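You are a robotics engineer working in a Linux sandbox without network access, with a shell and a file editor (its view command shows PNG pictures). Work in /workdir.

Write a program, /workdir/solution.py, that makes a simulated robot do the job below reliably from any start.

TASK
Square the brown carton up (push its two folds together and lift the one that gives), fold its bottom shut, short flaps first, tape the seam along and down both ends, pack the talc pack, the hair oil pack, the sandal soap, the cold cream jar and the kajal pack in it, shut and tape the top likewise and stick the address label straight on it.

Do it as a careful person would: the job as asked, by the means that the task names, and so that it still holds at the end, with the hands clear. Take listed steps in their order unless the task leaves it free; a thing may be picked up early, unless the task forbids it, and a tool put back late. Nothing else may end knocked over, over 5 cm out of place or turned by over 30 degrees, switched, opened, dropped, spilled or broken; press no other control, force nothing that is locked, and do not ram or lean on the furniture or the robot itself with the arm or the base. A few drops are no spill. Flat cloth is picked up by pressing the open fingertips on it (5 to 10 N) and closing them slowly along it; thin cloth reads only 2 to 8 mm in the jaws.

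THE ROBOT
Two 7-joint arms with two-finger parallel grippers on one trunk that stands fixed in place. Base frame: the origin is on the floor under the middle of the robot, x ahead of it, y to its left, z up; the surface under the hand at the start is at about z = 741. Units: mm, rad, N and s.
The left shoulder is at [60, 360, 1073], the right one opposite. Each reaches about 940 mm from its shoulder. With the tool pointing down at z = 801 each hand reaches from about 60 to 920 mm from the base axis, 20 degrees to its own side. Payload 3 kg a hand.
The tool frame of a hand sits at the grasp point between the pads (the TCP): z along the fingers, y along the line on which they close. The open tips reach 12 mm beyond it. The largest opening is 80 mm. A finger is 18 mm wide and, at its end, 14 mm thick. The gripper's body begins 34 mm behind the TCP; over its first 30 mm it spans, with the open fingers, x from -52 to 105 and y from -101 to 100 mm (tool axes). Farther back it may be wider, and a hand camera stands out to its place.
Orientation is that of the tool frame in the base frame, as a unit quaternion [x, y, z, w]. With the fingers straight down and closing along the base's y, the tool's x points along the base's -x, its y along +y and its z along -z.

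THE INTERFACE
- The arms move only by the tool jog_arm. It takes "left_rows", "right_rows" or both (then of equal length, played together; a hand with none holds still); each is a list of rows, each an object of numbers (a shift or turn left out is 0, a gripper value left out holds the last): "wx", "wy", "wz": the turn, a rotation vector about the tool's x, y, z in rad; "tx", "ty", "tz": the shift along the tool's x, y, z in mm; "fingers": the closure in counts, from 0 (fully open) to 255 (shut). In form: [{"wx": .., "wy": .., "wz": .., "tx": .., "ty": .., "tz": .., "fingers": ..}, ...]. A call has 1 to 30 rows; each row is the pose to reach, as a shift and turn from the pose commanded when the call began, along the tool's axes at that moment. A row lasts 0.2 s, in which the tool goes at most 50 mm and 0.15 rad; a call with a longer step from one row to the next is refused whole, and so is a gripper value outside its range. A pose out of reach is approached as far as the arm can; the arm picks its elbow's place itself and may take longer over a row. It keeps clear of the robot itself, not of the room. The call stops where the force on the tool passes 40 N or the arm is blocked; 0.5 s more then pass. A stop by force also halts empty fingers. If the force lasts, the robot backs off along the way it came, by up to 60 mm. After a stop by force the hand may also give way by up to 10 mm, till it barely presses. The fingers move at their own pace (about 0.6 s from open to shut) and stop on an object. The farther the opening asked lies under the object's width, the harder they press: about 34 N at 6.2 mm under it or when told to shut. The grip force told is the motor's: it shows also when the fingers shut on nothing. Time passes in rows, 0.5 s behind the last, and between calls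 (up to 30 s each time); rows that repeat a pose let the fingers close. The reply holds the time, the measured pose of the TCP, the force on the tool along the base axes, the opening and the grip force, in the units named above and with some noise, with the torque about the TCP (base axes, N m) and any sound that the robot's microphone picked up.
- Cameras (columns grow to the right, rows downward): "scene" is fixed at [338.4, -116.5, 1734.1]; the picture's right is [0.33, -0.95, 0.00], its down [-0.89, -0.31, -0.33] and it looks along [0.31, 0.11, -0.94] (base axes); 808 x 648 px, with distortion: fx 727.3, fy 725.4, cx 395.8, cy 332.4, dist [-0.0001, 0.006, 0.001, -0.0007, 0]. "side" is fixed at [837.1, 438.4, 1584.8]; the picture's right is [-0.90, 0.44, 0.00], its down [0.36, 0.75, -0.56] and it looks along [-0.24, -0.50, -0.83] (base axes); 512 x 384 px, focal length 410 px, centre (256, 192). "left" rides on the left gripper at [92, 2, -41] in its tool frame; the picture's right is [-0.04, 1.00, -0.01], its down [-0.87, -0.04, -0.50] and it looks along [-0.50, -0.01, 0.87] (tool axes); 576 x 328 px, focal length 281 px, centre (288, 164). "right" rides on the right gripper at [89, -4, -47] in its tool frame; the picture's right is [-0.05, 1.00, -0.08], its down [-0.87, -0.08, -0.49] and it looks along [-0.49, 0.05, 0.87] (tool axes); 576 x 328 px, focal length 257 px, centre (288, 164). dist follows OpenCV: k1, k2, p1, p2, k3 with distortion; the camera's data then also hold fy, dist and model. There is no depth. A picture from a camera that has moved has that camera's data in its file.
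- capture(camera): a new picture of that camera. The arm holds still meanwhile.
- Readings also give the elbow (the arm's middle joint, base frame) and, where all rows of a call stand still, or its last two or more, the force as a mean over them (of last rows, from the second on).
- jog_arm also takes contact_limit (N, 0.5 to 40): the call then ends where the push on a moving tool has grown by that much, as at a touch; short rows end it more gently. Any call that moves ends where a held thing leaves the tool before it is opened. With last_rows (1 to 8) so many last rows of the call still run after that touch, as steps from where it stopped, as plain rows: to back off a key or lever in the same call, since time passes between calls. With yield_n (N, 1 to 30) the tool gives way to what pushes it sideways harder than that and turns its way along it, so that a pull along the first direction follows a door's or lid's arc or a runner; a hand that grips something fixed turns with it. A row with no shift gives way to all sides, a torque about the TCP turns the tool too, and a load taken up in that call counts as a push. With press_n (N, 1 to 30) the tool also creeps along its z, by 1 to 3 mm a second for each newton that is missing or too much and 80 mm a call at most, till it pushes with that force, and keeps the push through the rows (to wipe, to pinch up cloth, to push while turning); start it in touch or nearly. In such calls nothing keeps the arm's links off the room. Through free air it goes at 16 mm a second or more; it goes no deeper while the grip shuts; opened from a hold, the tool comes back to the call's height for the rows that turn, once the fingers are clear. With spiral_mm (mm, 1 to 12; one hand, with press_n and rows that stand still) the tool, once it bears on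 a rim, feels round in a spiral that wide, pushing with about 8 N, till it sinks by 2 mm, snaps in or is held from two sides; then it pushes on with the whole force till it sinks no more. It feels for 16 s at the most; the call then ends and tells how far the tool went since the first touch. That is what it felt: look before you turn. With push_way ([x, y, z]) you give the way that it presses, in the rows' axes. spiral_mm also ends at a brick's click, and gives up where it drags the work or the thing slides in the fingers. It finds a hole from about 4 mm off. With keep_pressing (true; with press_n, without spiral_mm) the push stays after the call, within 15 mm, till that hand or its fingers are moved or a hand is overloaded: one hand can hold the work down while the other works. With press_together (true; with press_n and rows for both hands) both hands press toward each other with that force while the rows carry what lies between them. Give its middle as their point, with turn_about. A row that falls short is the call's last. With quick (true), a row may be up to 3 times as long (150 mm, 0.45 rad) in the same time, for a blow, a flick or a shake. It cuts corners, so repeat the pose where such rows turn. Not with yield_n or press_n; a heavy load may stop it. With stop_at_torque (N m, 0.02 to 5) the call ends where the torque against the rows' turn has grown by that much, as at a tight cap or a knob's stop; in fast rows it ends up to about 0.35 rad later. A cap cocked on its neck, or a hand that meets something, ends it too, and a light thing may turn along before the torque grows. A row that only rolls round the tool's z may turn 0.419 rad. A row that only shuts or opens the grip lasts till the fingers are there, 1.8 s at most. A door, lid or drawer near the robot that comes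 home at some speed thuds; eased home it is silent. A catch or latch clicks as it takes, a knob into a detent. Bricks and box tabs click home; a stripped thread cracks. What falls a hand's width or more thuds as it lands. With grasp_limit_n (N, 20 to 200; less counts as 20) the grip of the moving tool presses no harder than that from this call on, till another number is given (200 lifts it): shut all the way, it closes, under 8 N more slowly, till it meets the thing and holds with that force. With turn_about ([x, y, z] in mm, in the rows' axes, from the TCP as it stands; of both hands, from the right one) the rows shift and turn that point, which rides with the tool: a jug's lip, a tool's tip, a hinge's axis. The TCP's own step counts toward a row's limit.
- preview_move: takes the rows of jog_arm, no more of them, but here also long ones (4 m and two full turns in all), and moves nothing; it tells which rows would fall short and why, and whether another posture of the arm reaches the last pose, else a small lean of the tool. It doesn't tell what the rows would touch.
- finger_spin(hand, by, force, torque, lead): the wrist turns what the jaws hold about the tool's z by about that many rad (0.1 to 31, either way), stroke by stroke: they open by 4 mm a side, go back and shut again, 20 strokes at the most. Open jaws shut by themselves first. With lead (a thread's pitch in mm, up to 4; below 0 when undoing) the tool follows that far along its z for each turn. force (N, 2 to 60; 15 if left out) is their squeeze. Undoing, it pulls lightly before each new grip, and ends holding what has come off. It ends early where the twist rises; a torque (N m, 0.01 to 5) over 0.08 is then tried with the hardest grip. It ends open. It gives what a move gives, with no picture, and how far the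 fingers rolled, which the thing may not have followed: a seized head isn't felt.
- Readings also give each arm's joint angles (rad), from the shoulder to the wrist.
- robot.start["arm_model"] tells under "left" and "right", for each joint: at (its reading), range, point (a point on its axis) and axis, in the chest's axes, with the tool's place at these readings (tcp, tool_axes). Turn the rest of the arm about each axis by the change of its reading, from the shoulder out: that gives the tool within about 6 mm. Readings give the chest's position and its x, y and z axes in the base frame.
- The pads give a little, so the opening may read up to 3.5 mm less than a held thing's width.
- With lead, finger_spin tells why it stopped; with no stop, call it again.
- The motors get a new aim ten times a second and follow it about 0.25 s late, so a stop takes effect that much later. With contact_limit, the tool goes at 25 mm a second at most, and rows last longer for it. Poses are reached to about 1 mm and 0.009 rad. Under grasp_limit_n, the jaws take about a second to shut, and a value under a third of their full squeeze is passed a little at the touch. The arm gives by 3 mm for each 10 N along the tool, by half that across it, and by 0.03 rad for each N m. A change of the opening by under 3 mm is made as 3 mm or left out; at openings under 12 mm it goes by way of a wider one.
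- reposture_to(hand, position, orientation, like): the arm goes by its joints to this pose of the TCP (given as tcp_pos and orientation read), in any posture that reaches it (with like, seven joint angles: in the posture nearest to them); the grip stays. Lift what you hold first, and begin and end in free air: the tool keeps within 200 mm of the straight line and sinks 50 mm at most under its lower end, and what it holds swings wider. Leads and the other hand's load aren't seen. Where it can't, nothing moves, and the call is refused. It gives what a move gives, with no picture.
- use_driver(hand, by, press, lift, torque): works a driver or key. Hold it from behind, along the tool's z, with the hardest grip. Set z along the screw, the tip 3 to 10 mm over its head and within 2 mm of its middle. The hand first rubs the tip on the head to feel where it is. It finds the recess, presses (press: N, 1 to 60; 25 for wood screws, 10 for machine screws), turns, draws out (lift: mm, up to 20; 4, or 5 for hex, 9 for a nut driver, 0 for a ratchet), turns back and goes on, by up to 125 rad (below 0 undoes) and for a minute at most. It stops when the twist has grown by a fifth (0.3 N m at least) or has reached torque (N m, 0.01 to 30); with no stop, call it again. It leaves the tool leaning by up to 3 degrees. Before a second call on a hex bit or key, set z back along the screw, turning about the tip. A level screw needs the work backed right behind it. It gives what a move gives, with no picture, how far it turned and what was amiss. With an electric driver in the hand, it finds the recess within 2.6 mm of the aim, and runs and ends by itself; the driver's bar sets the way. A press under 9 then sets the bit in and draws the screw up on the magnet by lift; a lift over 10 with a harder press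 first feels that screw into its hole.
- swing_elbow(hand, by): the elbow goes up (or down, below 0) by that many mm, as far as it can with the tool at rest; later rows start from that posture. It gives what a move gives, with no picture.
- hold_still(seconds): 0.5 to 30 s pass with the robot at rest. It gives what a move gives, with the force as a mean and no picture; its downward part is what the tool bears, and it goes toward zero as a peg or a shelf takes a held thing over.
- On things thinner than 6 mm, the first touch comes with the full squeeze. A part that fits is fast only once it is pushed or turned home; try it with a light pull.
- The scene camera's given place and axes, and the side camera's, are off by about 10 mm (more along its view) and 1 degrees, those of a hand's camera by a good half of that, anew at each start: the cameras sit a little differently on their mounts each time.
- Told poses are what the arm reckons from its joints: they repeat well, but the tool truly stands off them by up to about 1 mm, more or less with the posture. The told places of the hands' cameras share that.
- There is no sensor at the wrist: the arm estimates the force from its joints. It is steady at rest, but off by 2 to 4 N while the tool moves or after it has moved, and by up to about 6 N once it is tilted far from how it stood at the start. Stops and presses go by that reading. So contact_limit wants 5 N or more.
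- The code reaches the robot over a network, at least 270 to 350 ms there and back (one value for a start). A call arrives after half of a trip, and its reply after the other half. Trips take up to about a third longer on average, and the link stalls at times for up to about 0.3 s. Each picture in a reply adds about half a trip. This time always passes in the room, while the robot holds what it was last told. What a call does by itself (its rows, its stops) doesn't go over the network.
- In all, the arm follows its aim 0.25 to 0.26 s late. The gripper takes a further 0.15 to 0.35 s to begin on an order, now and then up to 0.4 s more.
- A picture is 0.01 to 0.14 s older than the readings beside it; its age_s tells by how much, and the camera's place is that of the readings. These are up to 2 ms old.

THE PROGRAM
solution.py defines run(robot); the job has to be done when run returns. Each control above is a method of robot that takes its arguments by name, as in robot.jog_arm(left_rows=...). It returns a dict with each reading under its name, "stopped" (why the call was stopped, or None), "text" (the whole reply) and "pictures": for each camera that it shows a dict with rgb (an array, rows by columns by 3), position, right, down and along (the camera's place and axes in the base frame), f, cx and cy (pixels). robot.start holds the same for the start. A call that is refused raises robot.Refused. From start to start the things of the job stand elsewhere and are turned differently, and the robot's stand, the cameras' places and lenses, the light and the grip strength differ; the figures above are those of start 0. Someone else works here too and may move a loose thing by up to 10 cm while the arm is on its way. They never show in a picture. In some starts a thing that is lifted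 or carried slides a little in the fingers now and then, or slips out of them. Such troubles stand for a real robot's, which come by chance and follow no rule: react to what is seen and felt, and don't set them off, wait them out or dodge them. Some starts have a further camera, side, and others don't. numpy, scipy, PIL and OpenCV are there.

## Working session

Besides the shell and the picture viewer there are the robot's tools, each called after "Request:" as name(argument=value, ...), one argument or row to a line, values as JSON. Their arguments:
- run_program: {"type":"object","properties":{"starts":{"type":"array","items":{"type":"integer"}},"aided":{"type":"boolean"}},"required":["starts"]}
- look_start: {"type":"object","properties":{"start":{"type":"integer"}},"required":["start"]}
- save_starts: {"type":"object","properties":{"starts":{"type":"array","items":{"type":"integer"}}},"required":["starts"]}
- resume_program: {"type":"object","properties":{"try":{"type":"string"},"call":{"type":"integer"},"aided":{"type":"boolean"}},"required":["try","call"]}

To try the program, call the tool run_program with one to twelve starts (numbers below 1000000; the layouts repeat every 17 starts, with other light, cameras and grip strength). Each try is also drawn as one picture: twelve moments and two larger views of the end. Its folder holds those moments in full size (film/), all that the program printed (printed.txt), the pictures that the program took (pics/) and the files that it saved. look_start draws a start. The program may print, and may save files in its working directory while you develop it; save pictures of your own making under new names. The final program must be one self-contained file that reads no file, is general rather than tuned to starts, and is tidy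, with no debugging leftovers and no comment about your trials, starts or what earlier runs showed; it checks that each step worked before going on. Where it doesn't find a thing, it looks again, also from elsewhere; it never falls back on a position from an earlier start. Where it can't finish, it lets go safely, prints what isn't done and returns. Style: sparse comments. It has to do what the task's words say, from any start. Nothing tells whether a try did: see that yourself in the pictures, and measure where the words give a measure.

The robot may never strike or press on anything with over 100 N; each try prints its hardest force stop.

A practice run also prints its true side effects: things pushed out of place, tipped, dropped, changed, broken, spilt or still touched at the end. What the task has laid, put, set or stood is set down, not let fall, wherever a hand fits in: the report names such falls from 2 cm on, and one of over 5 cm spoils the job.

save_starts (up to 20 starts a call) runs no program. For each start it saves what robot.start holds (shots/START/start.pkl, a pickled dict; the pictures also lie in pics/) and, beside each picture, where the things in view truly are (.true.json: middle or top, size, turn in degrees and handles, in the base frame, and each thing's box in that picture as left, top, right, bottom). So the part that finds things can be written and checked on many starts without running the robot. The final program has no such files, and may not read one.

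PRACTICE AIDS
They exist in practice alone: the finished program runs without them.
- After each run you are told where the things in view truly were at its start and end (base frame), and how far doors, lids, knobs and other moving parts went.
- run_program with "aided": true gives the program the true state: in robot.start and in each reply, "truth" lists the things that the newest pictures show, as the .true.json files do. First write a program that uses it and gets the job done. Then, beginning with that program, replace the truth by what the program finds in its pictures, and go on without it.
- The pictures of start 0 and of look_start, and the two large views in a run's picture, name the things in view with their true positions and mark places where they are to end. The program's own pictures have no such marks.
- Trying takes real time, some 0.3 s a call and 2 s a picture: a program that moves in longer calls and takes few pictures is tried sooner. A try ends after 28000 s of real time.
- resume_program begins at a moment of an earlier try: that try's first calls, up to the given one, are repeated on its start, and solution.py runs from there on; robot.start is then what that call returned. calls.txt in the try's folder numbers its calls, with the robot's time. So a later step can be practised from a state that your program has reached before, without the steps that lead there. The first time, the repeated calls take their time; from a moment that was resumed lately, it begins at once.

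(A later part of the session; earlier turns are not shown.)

View /workdir/v/all.png

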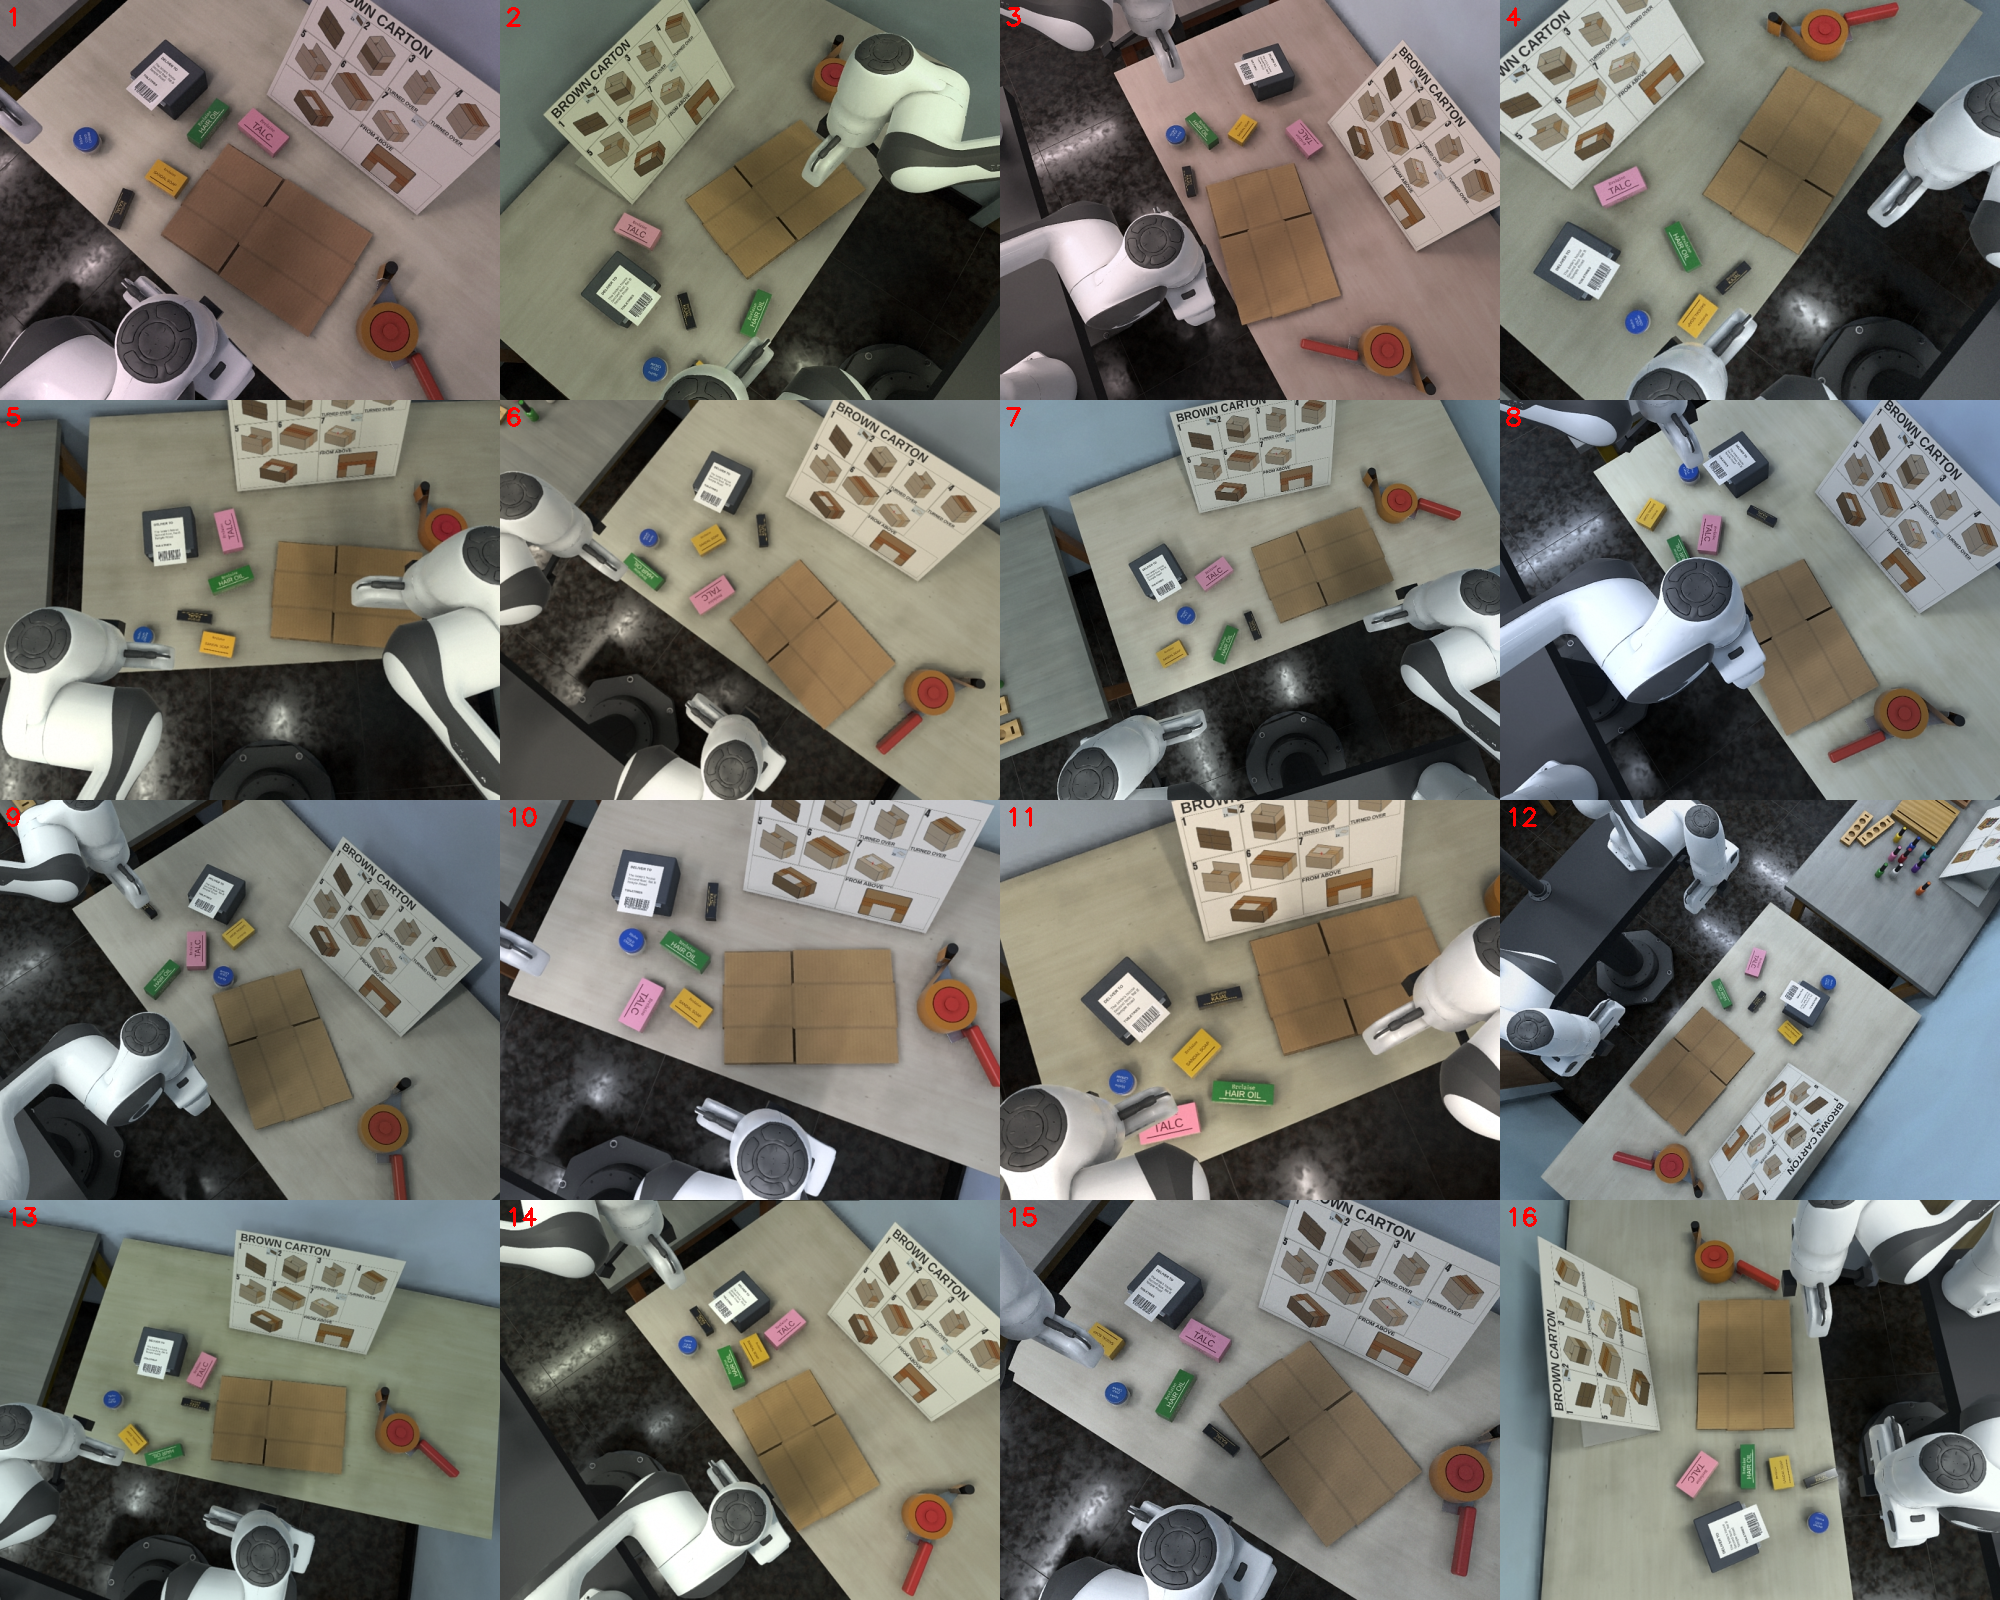

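View /workdir/v/leaf.png

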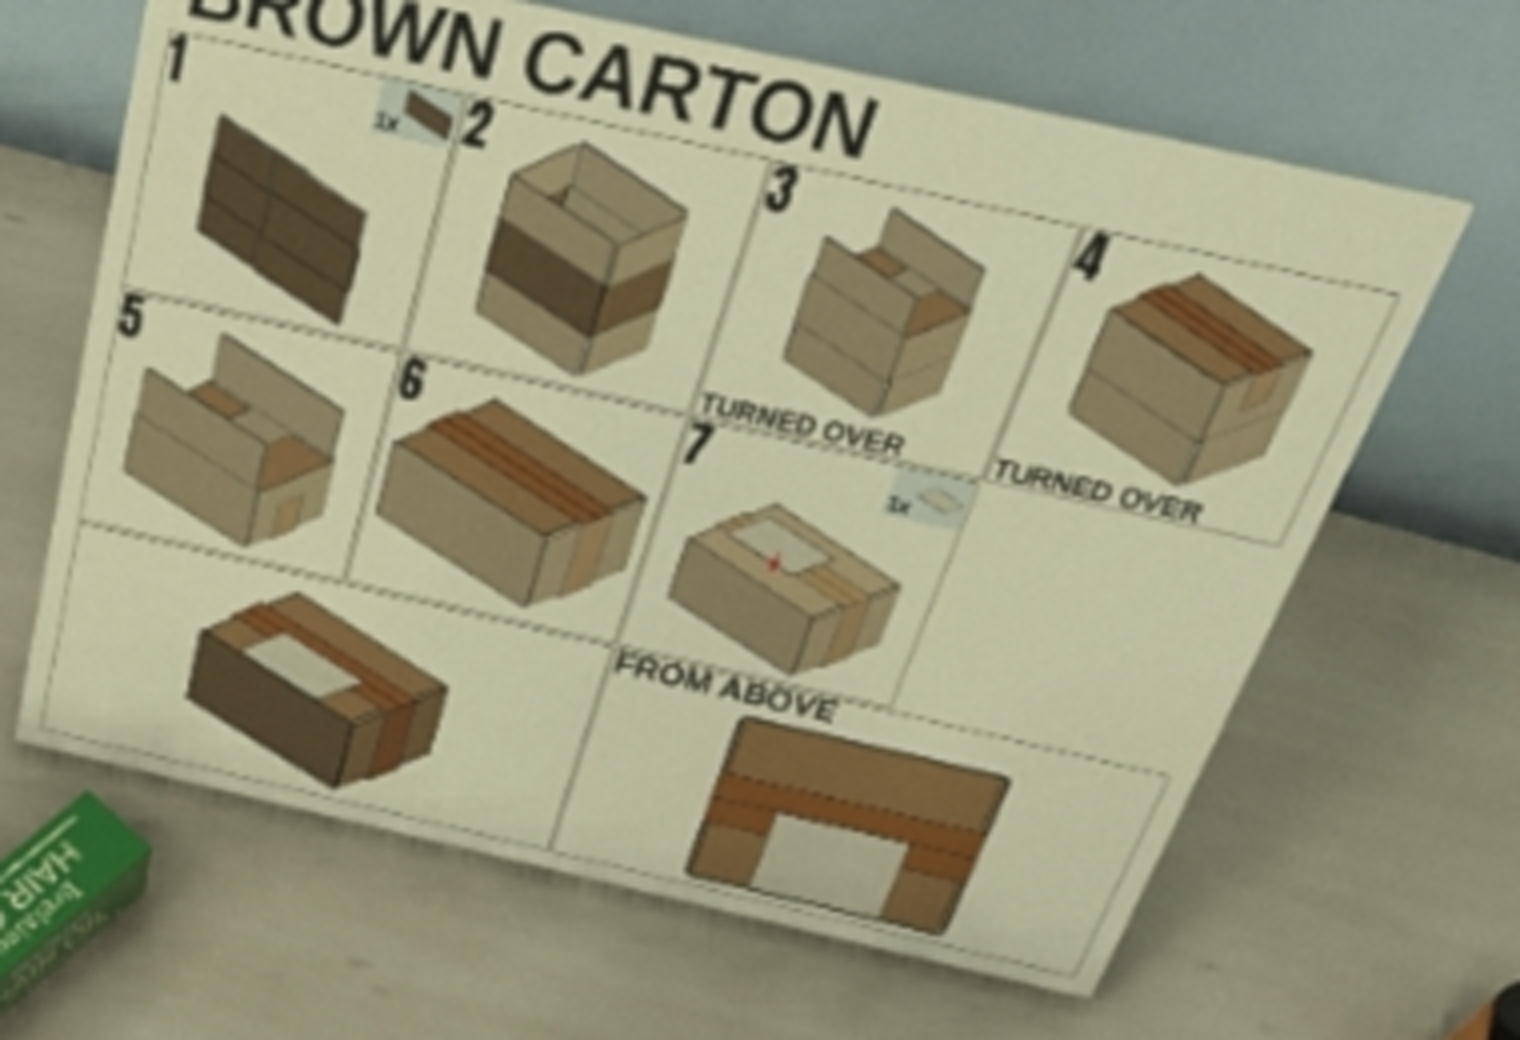

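```bash
cd /workdir; python3 - <<'E'
import json,pickle
names={}
for i in range(17):
    for c in ['scene','side','right','left']:
        for t in json.load(open(f'shots/{i}/pics/000_{c}.true.json'))['things']:
            names.setdefault(t['name'],{})[i]=t
for n,v in names.items():
    print(n,sorted(v))
for n in names:
    if 'carton' not in n and 'label' not in n:
        for i,t in names[n].items(): print(n,i,{k:v for k,v in t.items() if k not in('box','name')})
E
cat > solution.py <<'E'
import numpy as np, os, time, sys
from scipy.spatial.transform import Rotation as Rot, Slerp

def run(robot):
    print(os.getcwd(), os.listdir('.'), sys.argv, __file__)
    st = dict(robot.start)
    for t in st.get('truth', []): print(t)
    cmd = {h: (np.array(st[h+'_tcp_pos']), Rot.from_quat(st[h+'_orientation'])) for h in ('left','right')}
    def move(**goals):
        n = 1
        for h,(p,R) in goals.items():
            p0,R0 = cmd[h]
            n = max(n, int(np.ceil(np.linalg.norm(np.array(p)-p0)/45)), int(np.ceil((R0.inv()*R).magnitude()/0.14)))
        args = {}
        for h,(p,R) in goals.items():
            p0,R0 = cmd[h]
            d = R0.inv().apply(np.array(p)-p0); w = (R0.inv()*R).as_rotvec()
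            args[h+'_rows'] = [dict(zip(('tx','ty','tz','wx','wy','wz'), map(float, np.r_[d,w]*(k+1)/n))) for k in range(n)]
            cmd[h] = (np.array(p,float),R)
        t=time.time()
        r = robot.jog_arm(**args)
        print(r['text'], list(r['pictures']), time.time()-t)
        return r
    D = Rot.from_quat([0,1,0,0])
    Z = lambda a: Rot.from_euler('z',a,degrees=True)
    Y = lambda a: Rot.from_euler('y',a,degrees=True)
    X = lambda a: Rot.from_euler('x',a,degrees=True)
    move(right=([650,-560,900],D), left=([720,160,900],D))
    for c in ('right','left','scene','side'):
        t=time.time()
        r = robot.capture(camera=c); print(r['text'], time.time()-t, list(r))
        for t in r.get('truth', []):
            if 'carton' not in t['name']: print(t)
    move(right=([760,-560,870],D), left=([730,160,820],D))
    for c in ('right','left'): robot.capture(camera=c)
    move(right=([760,-600,860],Z(90)*D), left=([800,260,830],Z(-80)*D))
    for c in ('right','left','scene'): robot.capture(camera=c)
    move(right=([760,-450,860],Z(-60)*D), left=([600,260,930],Z(-80)*D))
    for c in ('right','left','scene'): robot.capture(camera=c)
E
```

```text
brown carton [0, 1, 2, 3, 4, 5, 6, 7, 8, 9, 10, 11, 12, 13, 14, 15, 16]
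talc pack [0, 1, 2, 3, 4, 5, 6, 7, 8, 9, 10, 11, 12, 13, 14, 15, 16]
brown carton inside [0, 1, 2, 3, 4, 5, 6, 7, 8, 9, 10, 11, 12, 13, 14, 15, 16]
hair oil pack [0, 1, 2, 3, 4, 5, 6, 7, 8, 9, 10, 11, 12, 13, 14, 15, 16]
sandal soap [0, 1, 2, 3, 4, 5, 6, 7, 8, 9, 10, 11, 12, 13, 14, 15, 16]
cold cream jar [0, 1, 2, 3, 4, 5, 6, 7, 8, 9, 10, 11, 12, 13, 14, 15, 16]
kajal pack [0, 1, 2, 3, 4, 5, 6, 7, 8, 9, 10, 11, 12, 13, 14, 15, 16]
address label [0, 1, 2, 3, 4, 5, 6, 7, 8, 9, 10, 11, 12, 13, 14, 15, 16]
brown carton back bottom flap [0, 1, 2, 3, 4, 5, 6, 7, 8, 9, 10, 11, 12, 13, 14, 15, 16]
brown carton back wall [0, 1, 2, 3, 4, 5, 6, 7, 8, 9, 10, 11, 12, 13, 14, 15, 16]
brown carton front bottom flap [0, 1, 2, 3, 4, 5, 6, 7, 8, 9, 10, 11, 12, 13, 14, 15, 16]
brown carton left bottom flap [0, 1, 2, 3, 4, 5, 6, 7, 8, 9, 10, 11, 12, 13, 14, 15, 16]
brown carton left wall [0, 1, 2, 3, 4, 5, 6, 7, 8, 9, 10, 11, 12, 13, 14, 15, 16]
brown carton back top flap [0, 2, 3, 5, 6, 7, 9, 12, 16]
brown carton front top flap [0, 2, 3, 7, 12, 16]
brown carton left top flap [0, 2, 4, 10, 12, 13]
brown carton right bottom flap [1, 4, 5, 6, 7, 8, 9, 10, 11, 13, 14, 15]
brown carton right wall [1, 4, 5, 8, 11, 14]
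label feeder [1, 3, 6, 8, 9, 10, 11, 13, 14, 15, 16]
talc pack 0 {'centre': [709.0, 51.0, 756.0], 'size': [102.0, 51.0, 29.0], 'yaw': -160.0, 'tilt': 0, 'foot_top_z': [741.0, 771.0]}
talc pack 1 {'centre': [906.0, -96.0, 745.0], 'size': [104.0, 51.0, 30.0], 'yaw': -91.0, 'tilt': 0, 'foot_top_z': [730.0, 760.0]}
talc pack 2 {'centre': [886.0, 201.0, 744.0], 'size': [98.0, 49.0, 28.0], 'yaw': -164.0, 'tilt': 0, 'foot_top_z': [730.0, 758.0]}
talc pack 3 {'centre': [885.0, -43.0, 761.0], 'size': [101.0, 50.0, 29.0], 'yaw': 102.0, 'tilt': 0, 'foot_top_z': [747.0, 776.0]}
talc pack 4 {'centre': [907.0, 118.0, 749.0], 'size': [100.0, 50.0, 29.0], 'yaw': -110.0, 'tilt': 0, 'foot_top_z': [735.0, 764.0]}
talc pack 5 {'centre': [832.0, 181.0, 750.0], 'size': [104.0, 52.0, 30.0], 'yaw': 18.0, 'tilt': 0, 'foot_top_z': [735.0, 765.0]}
talc pack 6 {'centre': [635.0, -51.0, 763.0], 'size': [107.0, 53.0, 30.0], 'yaw': 162.0, 'tilt': 0, 'foot_top_z': [748.0, 778.0]}
talc pack 7 {'centre': [827.0, 97.0, 750.0], 'size': [104.0, 52.0, 30.0], 'yaw': -69.0, 'tilt': 0, 'foot_top_z': [735.0, 765.0]}
talc pack 8 {'centre': [660.0, 11.0, 762.0], 'size': [100.0, 49.0, 29.0], 'yaw': -129.0, 'tilt': 0, 'foot_top_z': [748.0, 777.0]}
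talc pack 9 {'centre': [752.0, 20.0, 760.0], 'size': [102.0, 51.0, 29.0], 'yaw': 51.0, 'tilt': 0, 'foot_top_z': [745.0, 775.0]}
talc pack 10 {'centre': [601.0, 55.0, 757.0], 'size': [105.0, 52.0, 30.0], 'yaw': 178.0, 'tilt': 0, 'foot_top_z': [742.0, 772.0]}
talc pack 11 {'centre': [652.0, 193.0, 749.0], 'size': [109.0, 54.0, 31.0], 'yaw': -105.0, 'tilt': 0, 'foot_top_z': [734.0, 765.0]}
talc pack 12 {'centre': [668.0, 250.0, 758.0], 'size': [100.0, 50.0, 29.0], 'yaw': -72.0, 'tilt': 0, 'foot_top_z': [744.0, 772.0]}
talc pack 13 {'centre': [846.0, -1.0, 747.0], 'size': [99.0, 49.0, 28.0], 'yaw': -8.0, 'tilt': 0, 'foot_top_z': [733.0, 761.0]}
talc pack 14 {'centre': [871.0, -22.0, 749.0], 'size': [112.0, 56.0, 32.0], 'yaw': 4.0, 'tilt': 0, 'foot_top_z': [733.0, 765.0]}
talc pack 15 {'centre': [838.0, -14.0, 762.0], 'size': [102.0, 51.0, 29.0], 'yaw': -93.0, 'tilt': 0, 'foot_top_z': [747.0, 776.0]}
talc pack 16 {'centre': [845.0, 101.0, 754.0], 'size': [102.0, 50.0, 29.0], 'yaw': 51.0, 'tilt': 0, 'foot_top_z': [739.0, 768.0]}
hair oil pack 0 {'centre': [850.0, 20.0, 759.0], 'size': [105.0, 35.0, 35.0], 'yaw': 152.0, 'tilt': 0, 'foot_top_z': [741.0, 776.0]}
hair oil pack 1 {'centre': [843.0, 7.0, 748.0], 'size': [107.0, 36.0, 36.0], 'yaw': 5.0, 'tilt': 0, 'foot_top_z': [730.0, 766.0]}
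hair oil pack 2 {'centre': [556.0, 155.0, 747.0], 'size': [101.0, 34.0, 34.0], 'yaw': -70.0, 'tilt': 0, 'foot_top_z': [730.0, 764.0]}
hair oil pack 3 {'centre': [642.0, 95.0, 764.0], 'size': [104.0, 35.0, 35.0], 'yaw': -75.0, 'tilt': 0, 'foot_top_z': [747.0, 781.0]}
hair oil pack 4 {'centre': [716.0, 118.0, 752.0], 'size': [103.0, 34.0, 34.0], 'yaw': 161.0, 'tilt': 0, 'foot_top_z': [735.0, 769.0]}
hair oil pack 5 {'centre': [704.0, 165.0, 753.0], 'size': [107.0, 36.0, 36.0], 'yaw': -66.0, 'tilt': 0, 'foot_top_z': [735.0, 771.0]}
hair oil pack 6 {'centre': [575.0, 127.0, 766.0], 'size': [110.0, 37.0, 37.0], 'yaw': 88.0, 'tilt': 0, 'foot_top_z': [748.0, 784.0]}
hair oil pack 7 {'centre': [616.0, 118.0, 753.0], 'size': [107.0, 36.0, 36.0], 'yaw': -37.0, 'tilt': 0, 'foot_top_z': [735.0, 771.0]}
hair oil pack 8 {'centre': [567.0, -2.0, 765.0], 'size': [103.0, 34.0, 34.0], 'yaw': 84.0, 'tilt': 0, 'foot_top_z': [748.0, 782.0]}
hair oil pack 9 {'centre': [631.0, 12.0, 763.0], 'size': [105.0, 35.0, 35.0], 'yaw': 12.0, 'tilt': 0, 'foot_top_z': [745.0, 780.0]}
hair oil pack 10 {'centre': [744.0, 24.0, 760.0], 'size': [108.0, 36.0, 36.0], 'yaw': -99.0, 'tilt': 0, 'foot_top_z': [742.0, 778.0]}
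hair oil pack 11 {'centre': [638.0, 47.0, 752.0], 'size': [113.0, 38.0, 38.0], 'yaw': -121.0, 'tilt': 0, 'foot_top_z': [734.0, 771.0]}
hair oil pack 12 {'centre': [639.0, 86.0, 761.0], 'size': [103.0, 34.0, 34.0], 'yaw': 152.0, 'tilt': 0, 'foot_top_z': [744.0, 778.0]}
hair oil pack 13 {'centre': [584.0, 14.0, 750.0], 'size': [102.0, 34.0, 34.0], 'yaw': 125.0, 'tilt': 0, 'foot_top_z': [733.0, 767.0]}
hair oil pack 14 {'centre': [681.0, -21.0, 752.0], 'size': [115.0, 38.0, 38.0], 'yaw': 75.0, 'tilt': 0, 'foot_top_z': [732.0, 771.0]}
hair oil pack 15 {'centre': [698.0, -21.0, 765.0], 'size': [105.0, 35.0, 35.0], 'yaw': 0.0, 'tilt': 0, 'foot_top_z': [747.0, 782.0]}
hair oil pack 16 {'centre': [723.0, 94.0, 757.0], 'size': [105.0, 35.0, 35.0], 'yaw': -94.0, 'tilt': 0, 'foot_top_z': [739.0, 774.0]}
sandal soap 0 {'centre': [587.0, 30.0, 754.0], 'size': [76.0, 49.0, 26.0], 'yaw': -2.0, 'tilt': 0, 'foot_top_z': [741.0, 768.0]}
sandal soap 1 {'centre': [692.0, -9.0, 744.0], 'size': [77.0, 49.0, 27.0], 'yaw': -82.0, 'tilt': 0, 'foot_top_z': [730.0, 757.0]}
sandal soap 2 {'centre': [542.0, 331.0, 743.0], 'size': [73.0, 47.0, 25.0], 'yaw': 0.0, 'tilt': 0, 'foot_top_z': [730.0, 756.0]}
sandal soap 3 {'centre': [745.0, 52.0, 760.0], 'size': [75.0, 48.0, 26.0], 'yaw': 32.0, 'tilt': 0, 'foot_top_z': [747.0, 773.0]}
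sandal soap 4 {'centre': [595.0, 196.0, 748.0], 'size': [74.0, 48.0, 26.0], 'yaw': 97.0, 'tilt': 0, 'foot_top_z': [735.0, 761.0]}
sandal soap 5 {'centre': [546.0, 186.0, 749.0], 'size': [77.0, 50.0, 27.0], 'yaw': -97.0, 'tilt': 0, 'foot_top_z': [735.0, 762.0]}
sandal soap 6 {'centre': [745.0, 47.0, 761.0], 'size': [79.0, 51.0, 27.0], 'yaw': -21.0, 'tilt': 0, 'foot_top_z': [748.0, 775.0]}
sandal soap 7 {'centre': [632.0, 276.0, 748.0], 'size': [77.0, 50.0, 27.0], 'yaw': -76.0, 'tilt': 0, 'foot_top_z': [735.0, 762.0]}
sandal soap 8 {'centre': [558.0, 145.0, 761.0], 'size': [74.0, 48.0, 26.0], 'yaw': -151.0, 'tilt': 0, 'foot_top_z': [748.0, 774.0]}
sandal soap 9 {'centre': [868.0, -15.0, 758.0], 'size': [76.0, 49.0, 26.0], 'yaw': -178.0, 'tilt': 0, 'foot_top_z': [745.0, 772.0]}
sandal soap 10 {'centre': [639.0, -43.0, 755.0], 'size': [78.0, 50.0, 27.0], 'yaw': -102.0, 'tilt': 0, 'foot_top_z': [742.0, 769.0]}
sandal soap 11 {'centre': [746.0, 90.0, 748.0], 'size': [81.0, 52.0, 28.0], 'yaw': -70.0, 'tilt': 0, 'foot_top_z': [734.0, 762.0]}
sandal soap 12 {'centre': [910.0, 117.0, 757.0], 'size': [74.0, 48.0, 26.0], 'yaw': 172.0, 'tilt': 0, 'foot_top_z': [744.0, 769.0]}
sandal soap 13 {'centre': [597.0, 115.0, 746.0], 'size': [74.0, 47.0, 25.0], 'yaw': 62.0, 'tilt': 0, 'foot_top_z': [733.0, 758.0]}
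sandal soap 14 {'centre': [763.0, -20.0, 747.0], 'size': [83.0, 53.0, 29.0], 'yaw': -100.0, 'tilt': 0, 'foot_top_z': [732.0, 761.0]}
sandal soap 15 {'centre': [735.0, 184.0, 760.0], 'size': [76.0, 49.0, 26.0], 'yaw': 83.0, 'tilt': 0, 'foot_top_z': [747.0, 773.0]}
sandal soap 16 {'centre': [644.0, 115.0, 752.0], 'size': [76.0, 48.0, 26.0], 'yaw': -86.0, 'tilt': 0, 'foot_top_z': [739.0, 766.0]}
cold cream jar 0 {'centre': [589.0, 223.0, 757.0], 'size': [48.0, 48.0, 32.0], 'yaw': 78.0, 'tilt': 0, 'foot_top_z': [741.0, 773.0]}
cold cream jar 1 {'centre': [642.0, 178.0, 748.0], 'size': [54.0, 54.0, 36.0], 'yaw': 56.0, 'tilt': 0, 'foot_top_z': [730.0, 766.0]}
cold cream jar 2 {'centre': [632.0, 384.0, 748.0], 'size': [49.0, 49.0, 36.0], 'yaw': 25.0, 'tilt': 0, 'foot_top_z': [730.0, 767.0]}
cold cream jar 3 {'centre': [572.0, 109.0, 763.0], 'size': [53.0, 53.0, 33.0], 'yaw': -142.0, 'tilt': 0, 'foot_top_z': [747.0, 780.0]}
cold cream jar 4 {'centre': [675.0, 288.0, 751.0], 'size': [46.0, 46.0, 32.0], 'yaw': -22.0, 'tilt': 0, 'foot_top_z': [735.0, 767.0]}
cold cream jar 5 {'centre': [554.0, 363.0, 751.0], 'size': [46.0, 46.0, 32.0], 'yaw': -12.0, 'tilt': 0, 'foot_top_z': [735.0, 767.0]}
cold cream jar 6 {'centre': [652.0, 172.0, 766.0], 'size': [47.0, 47.0, 36.0], 'yaw': -170.0, 'tilt': 0, 'foot_top_z': [748.0, 784.0]}
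cold cream jar 7 {'centre': [728.0, 206.0, 753.0], 'size': [53.0, 53.0, 35.0], 'yaw': 129.0, 'tilt': 0, 'foot_top_z': [735.0, 770.0]}
cold cream jar 8 {'centre': [703.0, 192.0, 767.0], 'size': [54.0, 54.0, 37.0], 'yaw': -105.0, 'tilt': 0, 'foot_top_z': [748.0, 785.0]}
cold cream jar 9 {'centre': [755.0, -89.0, 763.0], 'size': [53.0, 53.0, 36.0], 'yaw': 119.0, 'tilt': 0, 'foot_top_z': [745.0, 782.0]}
cold cream jar 10 {'centre': [717.0, 139.0, 759.0], 'size': [54.0, 54.0, 34.0], 'yaw': -98.0, 'tilt': 0, 'foot_top_z': [742.0, 776.0]}
cold cream jar 11 {'centre': [760.0, 238.0, 751.0], 'size': [46.0, 46.0, 35.0], 'yaw': 52.0, 'tilt': 0, 'foot_top_z': [734.0, 769.0]}
cold cream jar 12 {'centre': [918.0, 342.0, 761.0], 'size': [54.0, 54.0, 34.0], 'yaw': -66.0, 'tilt': 0, 'foot_top_z': [744.0, 777.0]}
cold cream jar 13 {'centre': [683.0, 210.0, 751.0], 'size': [51.0, 51.0, 35.0], 'yaw': -65.0, 'tilt': 0, 'foot_top_z': [733.0, 768.0]}
cold cream jar 14 {'centre': [623.0, 105.0, 750.0], 'size': [53.0, 53.0, 35.0], 'yaw': -47.0, 'tilt': 0, 'foot_top_z': [732.0, 767.0]}
cold cream jar 15 {'centre': [642.0, 89.0, 765.0], 'size': [47.0, 47.0, 36.0], 'yaw': 98.0, 'tilt': 0, 'foot_top_z': [747.0, 783.0]}
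cold cream jar 16 {'centre': [572.0, 238.0, 757.0], 'size': [47.0, 47.0, 35.0], 'yaw': 158.0, 'tilt': 0, 'foot_top_z': [739.0, 774.0]}
kajal pack 0 {'centre': [625.0, 121.0, 751.0], 'size': [83.0, 23.0, 19.0], 'yaw': 98.0, 'tilt': 0, 'foot_top_z': [741.0, 761.0]}
kajal pack 1 {'centre': [582.0, 21.0, 740.0], 'size': [84.0, 24.0, 20.0], 'yaw': -159.0, 'tilt': 0, 'foot_top_z': [730.0, 750.0]}
kajal pack 2 {'centre': [672.0, 253.0, 740.0], 'size': [80.0, 22.0, 19.0], 'yaw': 150.0, 'tilt': 0, 'foot_top_z': [730.0, 749.0]}
kajal pack 3 {'centre': [554.0, -25.0, 756.0], 'size': [82.0, 23.0, 19.0], 'yaw': -102.0, 'tilt': 0, 'foot_top_z': [747.0, 766.0]}
kajal pack 4 {'centre': [595.0, 92.0, 745.0], 'size': [81.0, 23.0, 19.0], 'yaw': -94.0, 'tilt': 0, 'foot_top_z': [735.0, 754.0]}
kajal pack 5 {'centre': [608.0, 247.0, 745.0], 'size': [84.0, 24.0, 20.0], 'yaw': 86.0, 'tilt': 0, 'foot_top_z': [735.0, 755.0]}
kajal pack 6 {'centre': [853.0, -47.0, 758.0], 'size': [86.0, 24.0, 20.0], 'yaw': 43.0, 'tilt': 0, 'foot_top_z': [748.0, 768.0]}
kajal pack 7 {'centre': [648.0, 28.0, 745.0], 'size': [84.0, 24.0, 20.0], 'yaw': 6.0, 'tilt': 0, 'foot_top_z': [735.0, 755.0]}
kajal pack 8 {'centre': [803.0, -15.0, 758.0], 'size': [81.0, 23.0, 19.0], 'yaw': 118.0, 'tilt': 0, 'foot_top_z': [748.0, 767.0]}
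kajal pack 9 {'centre': [729.0, 224.0, 755.0], 'size': [83.0, 23.0, 19.0], 'yaw': 92.0, 'tilt': 0, 'foot_top_z': [745.0, 765.0]}
kajal pack 10 {'centre': [878.0, 25.0, 752.0], 'size': [85.0, 24.0, 20.0], 'yaw': -158.0, 'tilt': 0, 'foot_top_z': [742.0, 762.0]}
kajal pack 11 {'centre': [826.0, 2.0, 744.0], 'size': [89.0, 25.0, 21.0], 'yaw': -104.0, 'tilt': 0, 'foot_top_z': [734.0, 755.0]}
kajal pack 12 {'centre': [754.0, 139.0, 753.0], 'size': [81.0, 23.0, 19.0], 'yaw': 89.0, 'tilt': 0, 'foot_top_z': [744.0, 763.0]}
kajal pack 13 {'centre': [746.0, -17.0, 742.0], 'size': [80.0, 23.0, 19.0], 'yaw': -84.0, 'tilt': 0, 'foot_top_z': [733.0, 752.0]}
kajal pack 14 {'centre': [699.0, 149.0, 743.0], 'size': [91.0, 26.0, 21.0], 'yaw': 87.0, 'tilt': 0, 'foot_top_z': [732.0, 754.0]}
kajal pack 15 {'centre': [659.0, -151.0, 757.0], 'size': [83.0, 23.0, 19.0], 'yaw': 79.0, 'tilt': 0, 'foot_top_z': [747.0, 767.0]}
kajal pack 16 {'centre': [550.0, 136.0, 749.0], 'size': [82.0, 23.0, 19.0], 'yaw': -165.0, 'tilt': 0, 'foot_top_z': [739.0, 759.0]}
```

Request:
run_program(
  starts=[13],
  aided=true,
)

```text
start 13: the program ran to its end; ended at 20 s after 16 calls; force stops 0; side effects: none; picture: runs/002_start13/film.png
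truly, at the start (base frame, mm): brown carton middle [754.0, -189.0, 735.0], turned -78.0 degrees; talc pack middle [846.0, -1.0, 747.0], turned -8.0 degrees; brown carton inside top [713.0, -198.0, 811.0], turned -78.0 degrees; hair oil pack middle [584.0, 14.0, 750.0], turned 125.0 degrees; sandal soap middle [597.0, 115.0, 746.0], turned 62.0 degrees; cold cream jar middle [683.0, 210.0, 751.0], turned -65.0 degrees; kajal pack middle [746.0, -17.0, 742.0], turned -84.0 degrees; address label middle [827.0, 122.0, 808.0], turned -84.0 degrees; brown carton front bottom flap middle [670.0, -207.0, 735.0], turned to 0.0 degrees (shut 90.0, open 0.0); brown carton left bottom flap middle [666.0, -172.0, 741.0], turned to 0.0 degrees (shut 90.0, open 0.0); brown carton back bottom flap middle [701.0, -353.0, 744.0], turned to 0.0 degrees (shut 90.0, open 0.0); brown carton right bottom flap middle [712.0, -387.0, 737.0], turned to -0.0 degrees (shut 90.0, open 0.0); label feeder middle [853.0, 125.0, 770.0], turned -84.0 degrees; brown carton left wall middle [747.0, -155.0, 741.0], turned to 2.0 degrees (shut 90.0, open 0.0); brown carton back wall middle [785.0, -336.0, 744.0], turned to 178.0 degrees (shut 90.0, open 0.0); brown carton left top flap middle [828.0, -138.0, 741.0], turned to 0.0 degrees (shut 90.0, open 0.0)
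truly, at the end (base frame, mm): talc pack middle [846.0, -1.0, 747.0], turned -8.0 degrees; brown carton inside top [713.0, -198.0, 811.0], turned -78.0 degrees; hair oil pack middle [584.0, 14.0, 750.0], turned 125.0 degrees; sandal soap middle [597.0, 115.0, 746.0], turned 62.0 degrees; cold cream jar middle [683.0, 210.0, 751.0], turned -65.0 degrees; kajal pack middle [746.0, -17.0, 742.0], turned -84.0 degrees; address label middle [827.0, 122.0, 808.0], turned -84.0 degrees; brown carton back bottom flap middle [701.0, -353.0, 744.0], turned to 0.0 degrees (shut 90.0, open 0.0); brown carton back wall middle [785.0, -336.0, 744.0], turned to 178.0 degrees (shut 90.0, open 0.0); red tape gun middle [831.0, -618.0, 762.0], turned 63.0 degrees; brown carton back top flap middle [870.0, -318.0, 744.0], turned to 0.0 degrees (shut 90.0, open 0.0); brown carton front bottom flap middle [670.0, -207.0, 735.0], turned to 0.0 degrees (shut 90.0, open 0.0); brown carton front top flap middle [839.0, -171.0, 735.0], turned to 0.0 degrees (shut 90.0, open 0.0); brown carton left bottom flap middle [666.0, -172.0, 741.0], turned to 0.0 degrees (shut 90.0, open 0.0); brown carton left wall middle [747.0, -155.0, 741.0], turned to 2.0 degrees (shut 90.0, open 0.0); label feeder middle [853.0, 125.0, 770.0], turned -84.0 degrees
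truly, parts that move: brown carton front bottom flap turns from 90 (shut) to 0 (open) degrees: 0 at the start, 0 to 0 on the way, 0 at the end; brown carton left bottom flap turns from 90 (shut) to 0 (open) degrees: 0 at the start, 0 to 0 on the way, 0 at the end; brown carton back bottom flap turns from 90 (shut) to 0 (open) degrees: 0 at the start, 0 to 0 on the way, 0 at the end; brown carton right bottom flap turns from 90 (shut) to 0 (open) degrees: -0 at the start, -0 to -0 on the way, -0 at the end; brown carton left wall turns from 90 (shut) to 0 (open) degrees: 2 at the start, 2 to 2 on the way, 2 at the end; brown carton back wall turns from 90 (shut) to 0 (open) degrees: 178 at the start, 178 to 178 on the way, 178 at the end; brown carton left top flap turns from 90 (shut) to 0 (open) degrees: 0 at the start, 0 to 0 on the way, 0 at the end; brown carton back top flap turns from 90 (shut) to 0 (open) degrees: 0 at the start, 0 to 0 on the way, 0 at the end
1.5]
left_ft_torque: [-0.17, -0.01, -0.01]
left_grip_width: 80.0
left_grip_force: 0.1
left_joint angles: [0.265, 0.78, 0.03, 1.573, -0.03, 0.787, 0.307]
left_elbow: [331.0, 283.9, 1238.9]
right_tcp_pos: [760.4, -559.8, 870.2]
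right_orientation: [0.0, 1.0, 0.0, 0.001]
right_force: [0.6, -0.3, 0.5]
right_ft_torque: [-0.03, -0.11, 0.05]
right_grip_width: 80.0
right_grip_force: 0.1
right_joint angles: [-0.201, 0.789, -0.099, 1.417, 0.089, 0.939, -0.325]
right_elbow: [335.2, -424.1, 1237.0]
left joints allow a turn about the tool's z of: [4.363, -2.094]
right joints allow a turn about the tool's z of: [2.618, -3.665]
chest position: [-0.0, 0.0, 1073.1]
chest axes: [[1.0, 0.0, 0.0], [0.0, 1.0, 0.0], [0.0, 0.0, 1.0]] [] 0.920130729675293
time_s: 11.1
left_tcp_pos: [800.5, 260.3, 829.3]
left_orientation: [0.643, 0.766, -0.003, -0.001]
left_force: [0.9, -0.6, -1.6]
left_ft_torque: [-0.21, 0.15, 0.08]
left_grip_width: 80.0
left_grip_force: 0.0
left_joint angles: [-0.054, 0.944, 0.267, 1.278, -0.262, 0.958, -1.14]
left_elbow: [363.0, 354.8, 1194.1]
right_tcp_pos: [759.5, -599.8, 860.1]
right_orientation: [0.708, -0.707, -0.001, 0.001]
right_force: [0.7, -1.2, 1.2]
right_ft_torque: [0.09, 0.12, 0.15]
right_grip_width: 80.0
right_grip_force: 0.1
right_joint angles: [-0.461, 0.85, 0.178, 1.344, -0.162, 0.963, -1.822]
right_elbow: [327.0, -476.0, 1220.1]
left joints allow a turn about the tool's z of: [2.793, -3.491]
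right joints allow a turn about the tool's z of: [4.363, -2.094]
chest position: [0.2, 0.1, 1073.1]
chest axes: [[1.0, 0.0, -0.0002], [0.0, 1.0, -0.0001], [0.0002, 0.0001, 1.0]] [] 1.3835530281066895
time_s: 18.2
left_tcp_pos: [600.4, 259.8, 929.9]
left_orientation: [0.642, 0.767, -0.001, 0.0]
left_force: [0.8, -0.2, -1.1]
left_ft_torque: [-0.03, 0.11, 0.06]
left_grip_width: 80.0
left_grip_force: 0.1
left_joint angles: [-0.195, 0.215, 0.38, 2.206, -0.115, 0.742, -1.131]
left_elbow: [204.9, 357.1, 1364.8]
right_tcp_pos: [760.4, -450.1, 859.8]
right_orientation: [0.499, 0.867, 0.001, 0.002]
right_force: [1.4, -0.2, 1.0]
right_ft_torque: [-0.04, 0.17, 0.08]
right_grip_width: 80.0
right_grip_force: 0.0
right_joint angles: [0.087, 0.749, -0.264, 1.545, 0.234, 0.874, 0.785]
right_elbow: [333.8, -358.0, 1250.1]
left joints allow a turn about the tool's z of: [3.142, -3.316]
right joints allow a turn about the tool's z of: [1.571, -4.887]
chest position: [-0.1, 0.0, 1073.1]
chest axes: [[1.0, 0.0, 0.0001], [0.0, 1.0, 0.0], [-0.0001, 0.0, 1.0]] [] 2.1886584758758545
```

```bash
cd /workdir; ls -R runs | head -80; head -c 1500 runs/002_start13/printed.txt; grep -i "tape\|feeder" runs/002_start13/printed.txt; cat runs/002_start13/calls.txt | cut -c1-200
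cat > mont.py <<'E'
import sys,cv2,numpy as np,os
# usage: mont.py out cols scale files...
out,cols,sc=sys.argv[1],int(sys.argv[2]),float(sys.argv[3])
ims=[]
for f in sys.argv[4:]:
    im=cv2.imread(f); im=cv2.resize(im,None,fx=sc,fy=sc,interpolation=cv2.INTER_CUBIC if sc>1 else cv2.INTER_AREA)
    cv2.putText(im,os.path.basename(f),(3,14),0,0.5,(0,255,255),1); ims.append(im)
h=max(i.shape[0] for i in ims); w=max(i.shape[1] for i in ims)
rows=(len(ims)+cols-1)//cols
M=np.zeros((rows*h,cols*w,3),np.uint8)
for k,i in enumerate(ims): M[k//cols*h:k//cols*h+i.shape[0],k%cols*w:k%cols*w+i.shape[1]]=i
cv2.imwrite(out,M)
E
python3 mont.py v/a.png 2 1.6 runs/002_start13/pics/*right.png; python3 mont.py v/b.png 2 1.4 runs/002_start13/pics/*left.png
```

```text
runs:
002_start13

runs/002_start13:
calls.txt
film
film.png
pics
printed.txt
solution.py

runs/002_start13/film:
00_0s.png
01_4s.png
02_4s.png
03_11s.png
04_11s.png
05_13s.png
06_13s.png
07_18s.png
08_18s.png
09_20s.png
10_20s.png
11_20s.png

runs/002_start13/pics:
000_left.json
000_left.png
000_right.json
000_right.png
000_scene.json
000_scene.png
000_side.json
000_side.png
002_right.json
002_right.png
003_left.json
003_left.png
004_scene.json
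004_scene.png
005_side.json
005_side.png
007_right.json
007_right.png
008_left.json
008_left.png
011_right.json
011_right.png
012_left.json
012_left.png
013_scene.json
013_scene.png
016_right.json
016_right.png
017_left.json
017_left.png
018_scene.json
018_scene.png
{'name': 'brown carton', 'centre': [754.0, -189.0, 735.0], 'size': [220.0, 96.0, 4.0], 'yaw': -78.0, 'tilt': 0, 'foot_top_z': [733.0, 736.0]}
{'name': 'talc pack', 'centre': [846.0, -1.0, 747.0], 'size': [99.0, 49.0, 28.0], 'yaw': -8.0, 'tilt': 0, 'foot_top_z': [733.0, 761.0]}
{'name': 'brown carton inside', 'top': [713.0, -198.0, 811.0], 'size': [208.0, 138.0], 'yaw': -78.0}
{'name': 'hair oil pack', 'centre': [584.0, 14.0, 750.0], 'size': [102.0, 34.0, 34.0], 'yaw': 125.0, 'tilt': 0, 'foot_top_z': [733.0, 767.0]}
{'name': 'sandal soap', 'centre': [597.0, 115.0, 746.0], 'size': [74.0, 47.0, 25.0], 'yaw': 62.0, 'tilt': 0, 'foot_top_z': [733.0, 758.0]}
{'name': 'cold cream jar', 'centre': [683.0, 210.0, 751.0], 'size': [51.0, 51.0, 35.0], 'yaw': -65.0, 'tilt': 0, 'foot_top_z': [733.0, 768.0]}
{'name': 'kajal pack', 'centre': [746.0, -17.0, 742.0], 'size': [80.0, 23.0, 19.0], 'yaw': -84.0, 'tilt': 0, 'foot_top_z': [733.0, 752.0]}
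{'name': 'address label', 'centre': [827.0, 122.0, 808.0], 'size': [76.0, 114.0, 0.0], 'yaw': -84.0, 'tilt': 0, 'foot_top_z': [807.0, 809.0]}
{'name': 'brown carton front bottom flap', 'centre': [670.0, -207.0, 735.0], 'handles': [[633.0, -178.0, 735.0]], 'moves': 'turns', 'axis': [-0.21, 0.98, 0.0], 'pivot': [707.0, -199.0, 735.0], 'now': 0.0, 'shut_open': [90.0, 0.0]}
{'name': 'brown carton left bottom flap', 'centre': [666.0, -172.0, 74{'name': 'label feeder', 'centre': [853.0, 125.0, 770.0], 'size': [120.0, 118.0, 75.0], 'yaw': -84.0, 'tilt': 0, 'foot_top_z': [733.0, 808.0]}
{'name': 'label feeder', 'centre': [853.0, 125.0, 770.0], 'size': [120.0, 118.0, 75.0], 'yaw': -84.0, 'tilt': 0, 'foot_top_z': [733.0, 808.0]}
{'name': 'red tape gun', 'centre': [831.0, -618.0, 762.0], 'size': [307.0, 125.0, 58.0], 'yaw': 63.0, 'tilt': 0, 'foot_top_z': [733.0, 791.0], 'handles': [[804.0, -709.0, 762.0]]}
{'name': 'label feeder', 'centre': [853.0, 125.0, 770.0], 'size': [120.0, 118.0, 75.0], 'yaw': -84.0, 'tilt': 0, 'foot_top_z': [733.0, 808.0]}
{'name': 'red tape gun', 'centre': [831.0, -618.0, 762.0], 'size': [307.0, 125.0, 58.0], 'yaw': 63.0, 'tilt': 0, 'foot_top_z': [733.0, 791.0], 'handles': [[804.0, -709.0, 762.0]]}
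{'name': 'label feeder', 'centre': [853.0, 125.0, 770.0], 'size': [120.0, 118.0, 75.0], 'yaw': -84.0, 'tilt': 0, 'foot_top_z': [733.0, 808.0]}
{'name': 'red tape gun', 'centre': [831.0, -618.0, 762.0], 'size': [307.0, 125.0, 58.0], 'yaw': 63.0, 'tilt': 0, 'foot_top_z': [733.0, 791.0], 'handles': [[804.0, -709.0, 762.0]]}
{'name': 'label feeder', 'centre': [853.0, 125.0, 770.0], 'size': [120.0, 118.0, 75.0], 'yaw': -84.0, 'tilt': 0, 'foot_top_z': [733.0, 808.0]}
{'name': 'red tape gun', 'centre': [831.0, -618.0, 762.0], 'size': [307.0, 125.0, 58.0], 'yaw': 63.0, 'tilt': 0, 'foot_top_z': [733.0, 791.0], 'handles': [[804.0, -709.0, 762.0]]}
1 2.3 s jog_arm
2 2.7 s capture
3 3.2 s capture
4 3.8 s capture
5 4.3 s capture
6 6.7 s jog_arm
7 7.1 s capture
8 7.6 s capture
9 11.1 s jog_arm
10 11.5 s capture
11 12.0 s capture
12 12.6 s capture
13 18.2 s jog_arm
14 18.6 s capture
15 19.2 s capture
16 19.8 s capture
```

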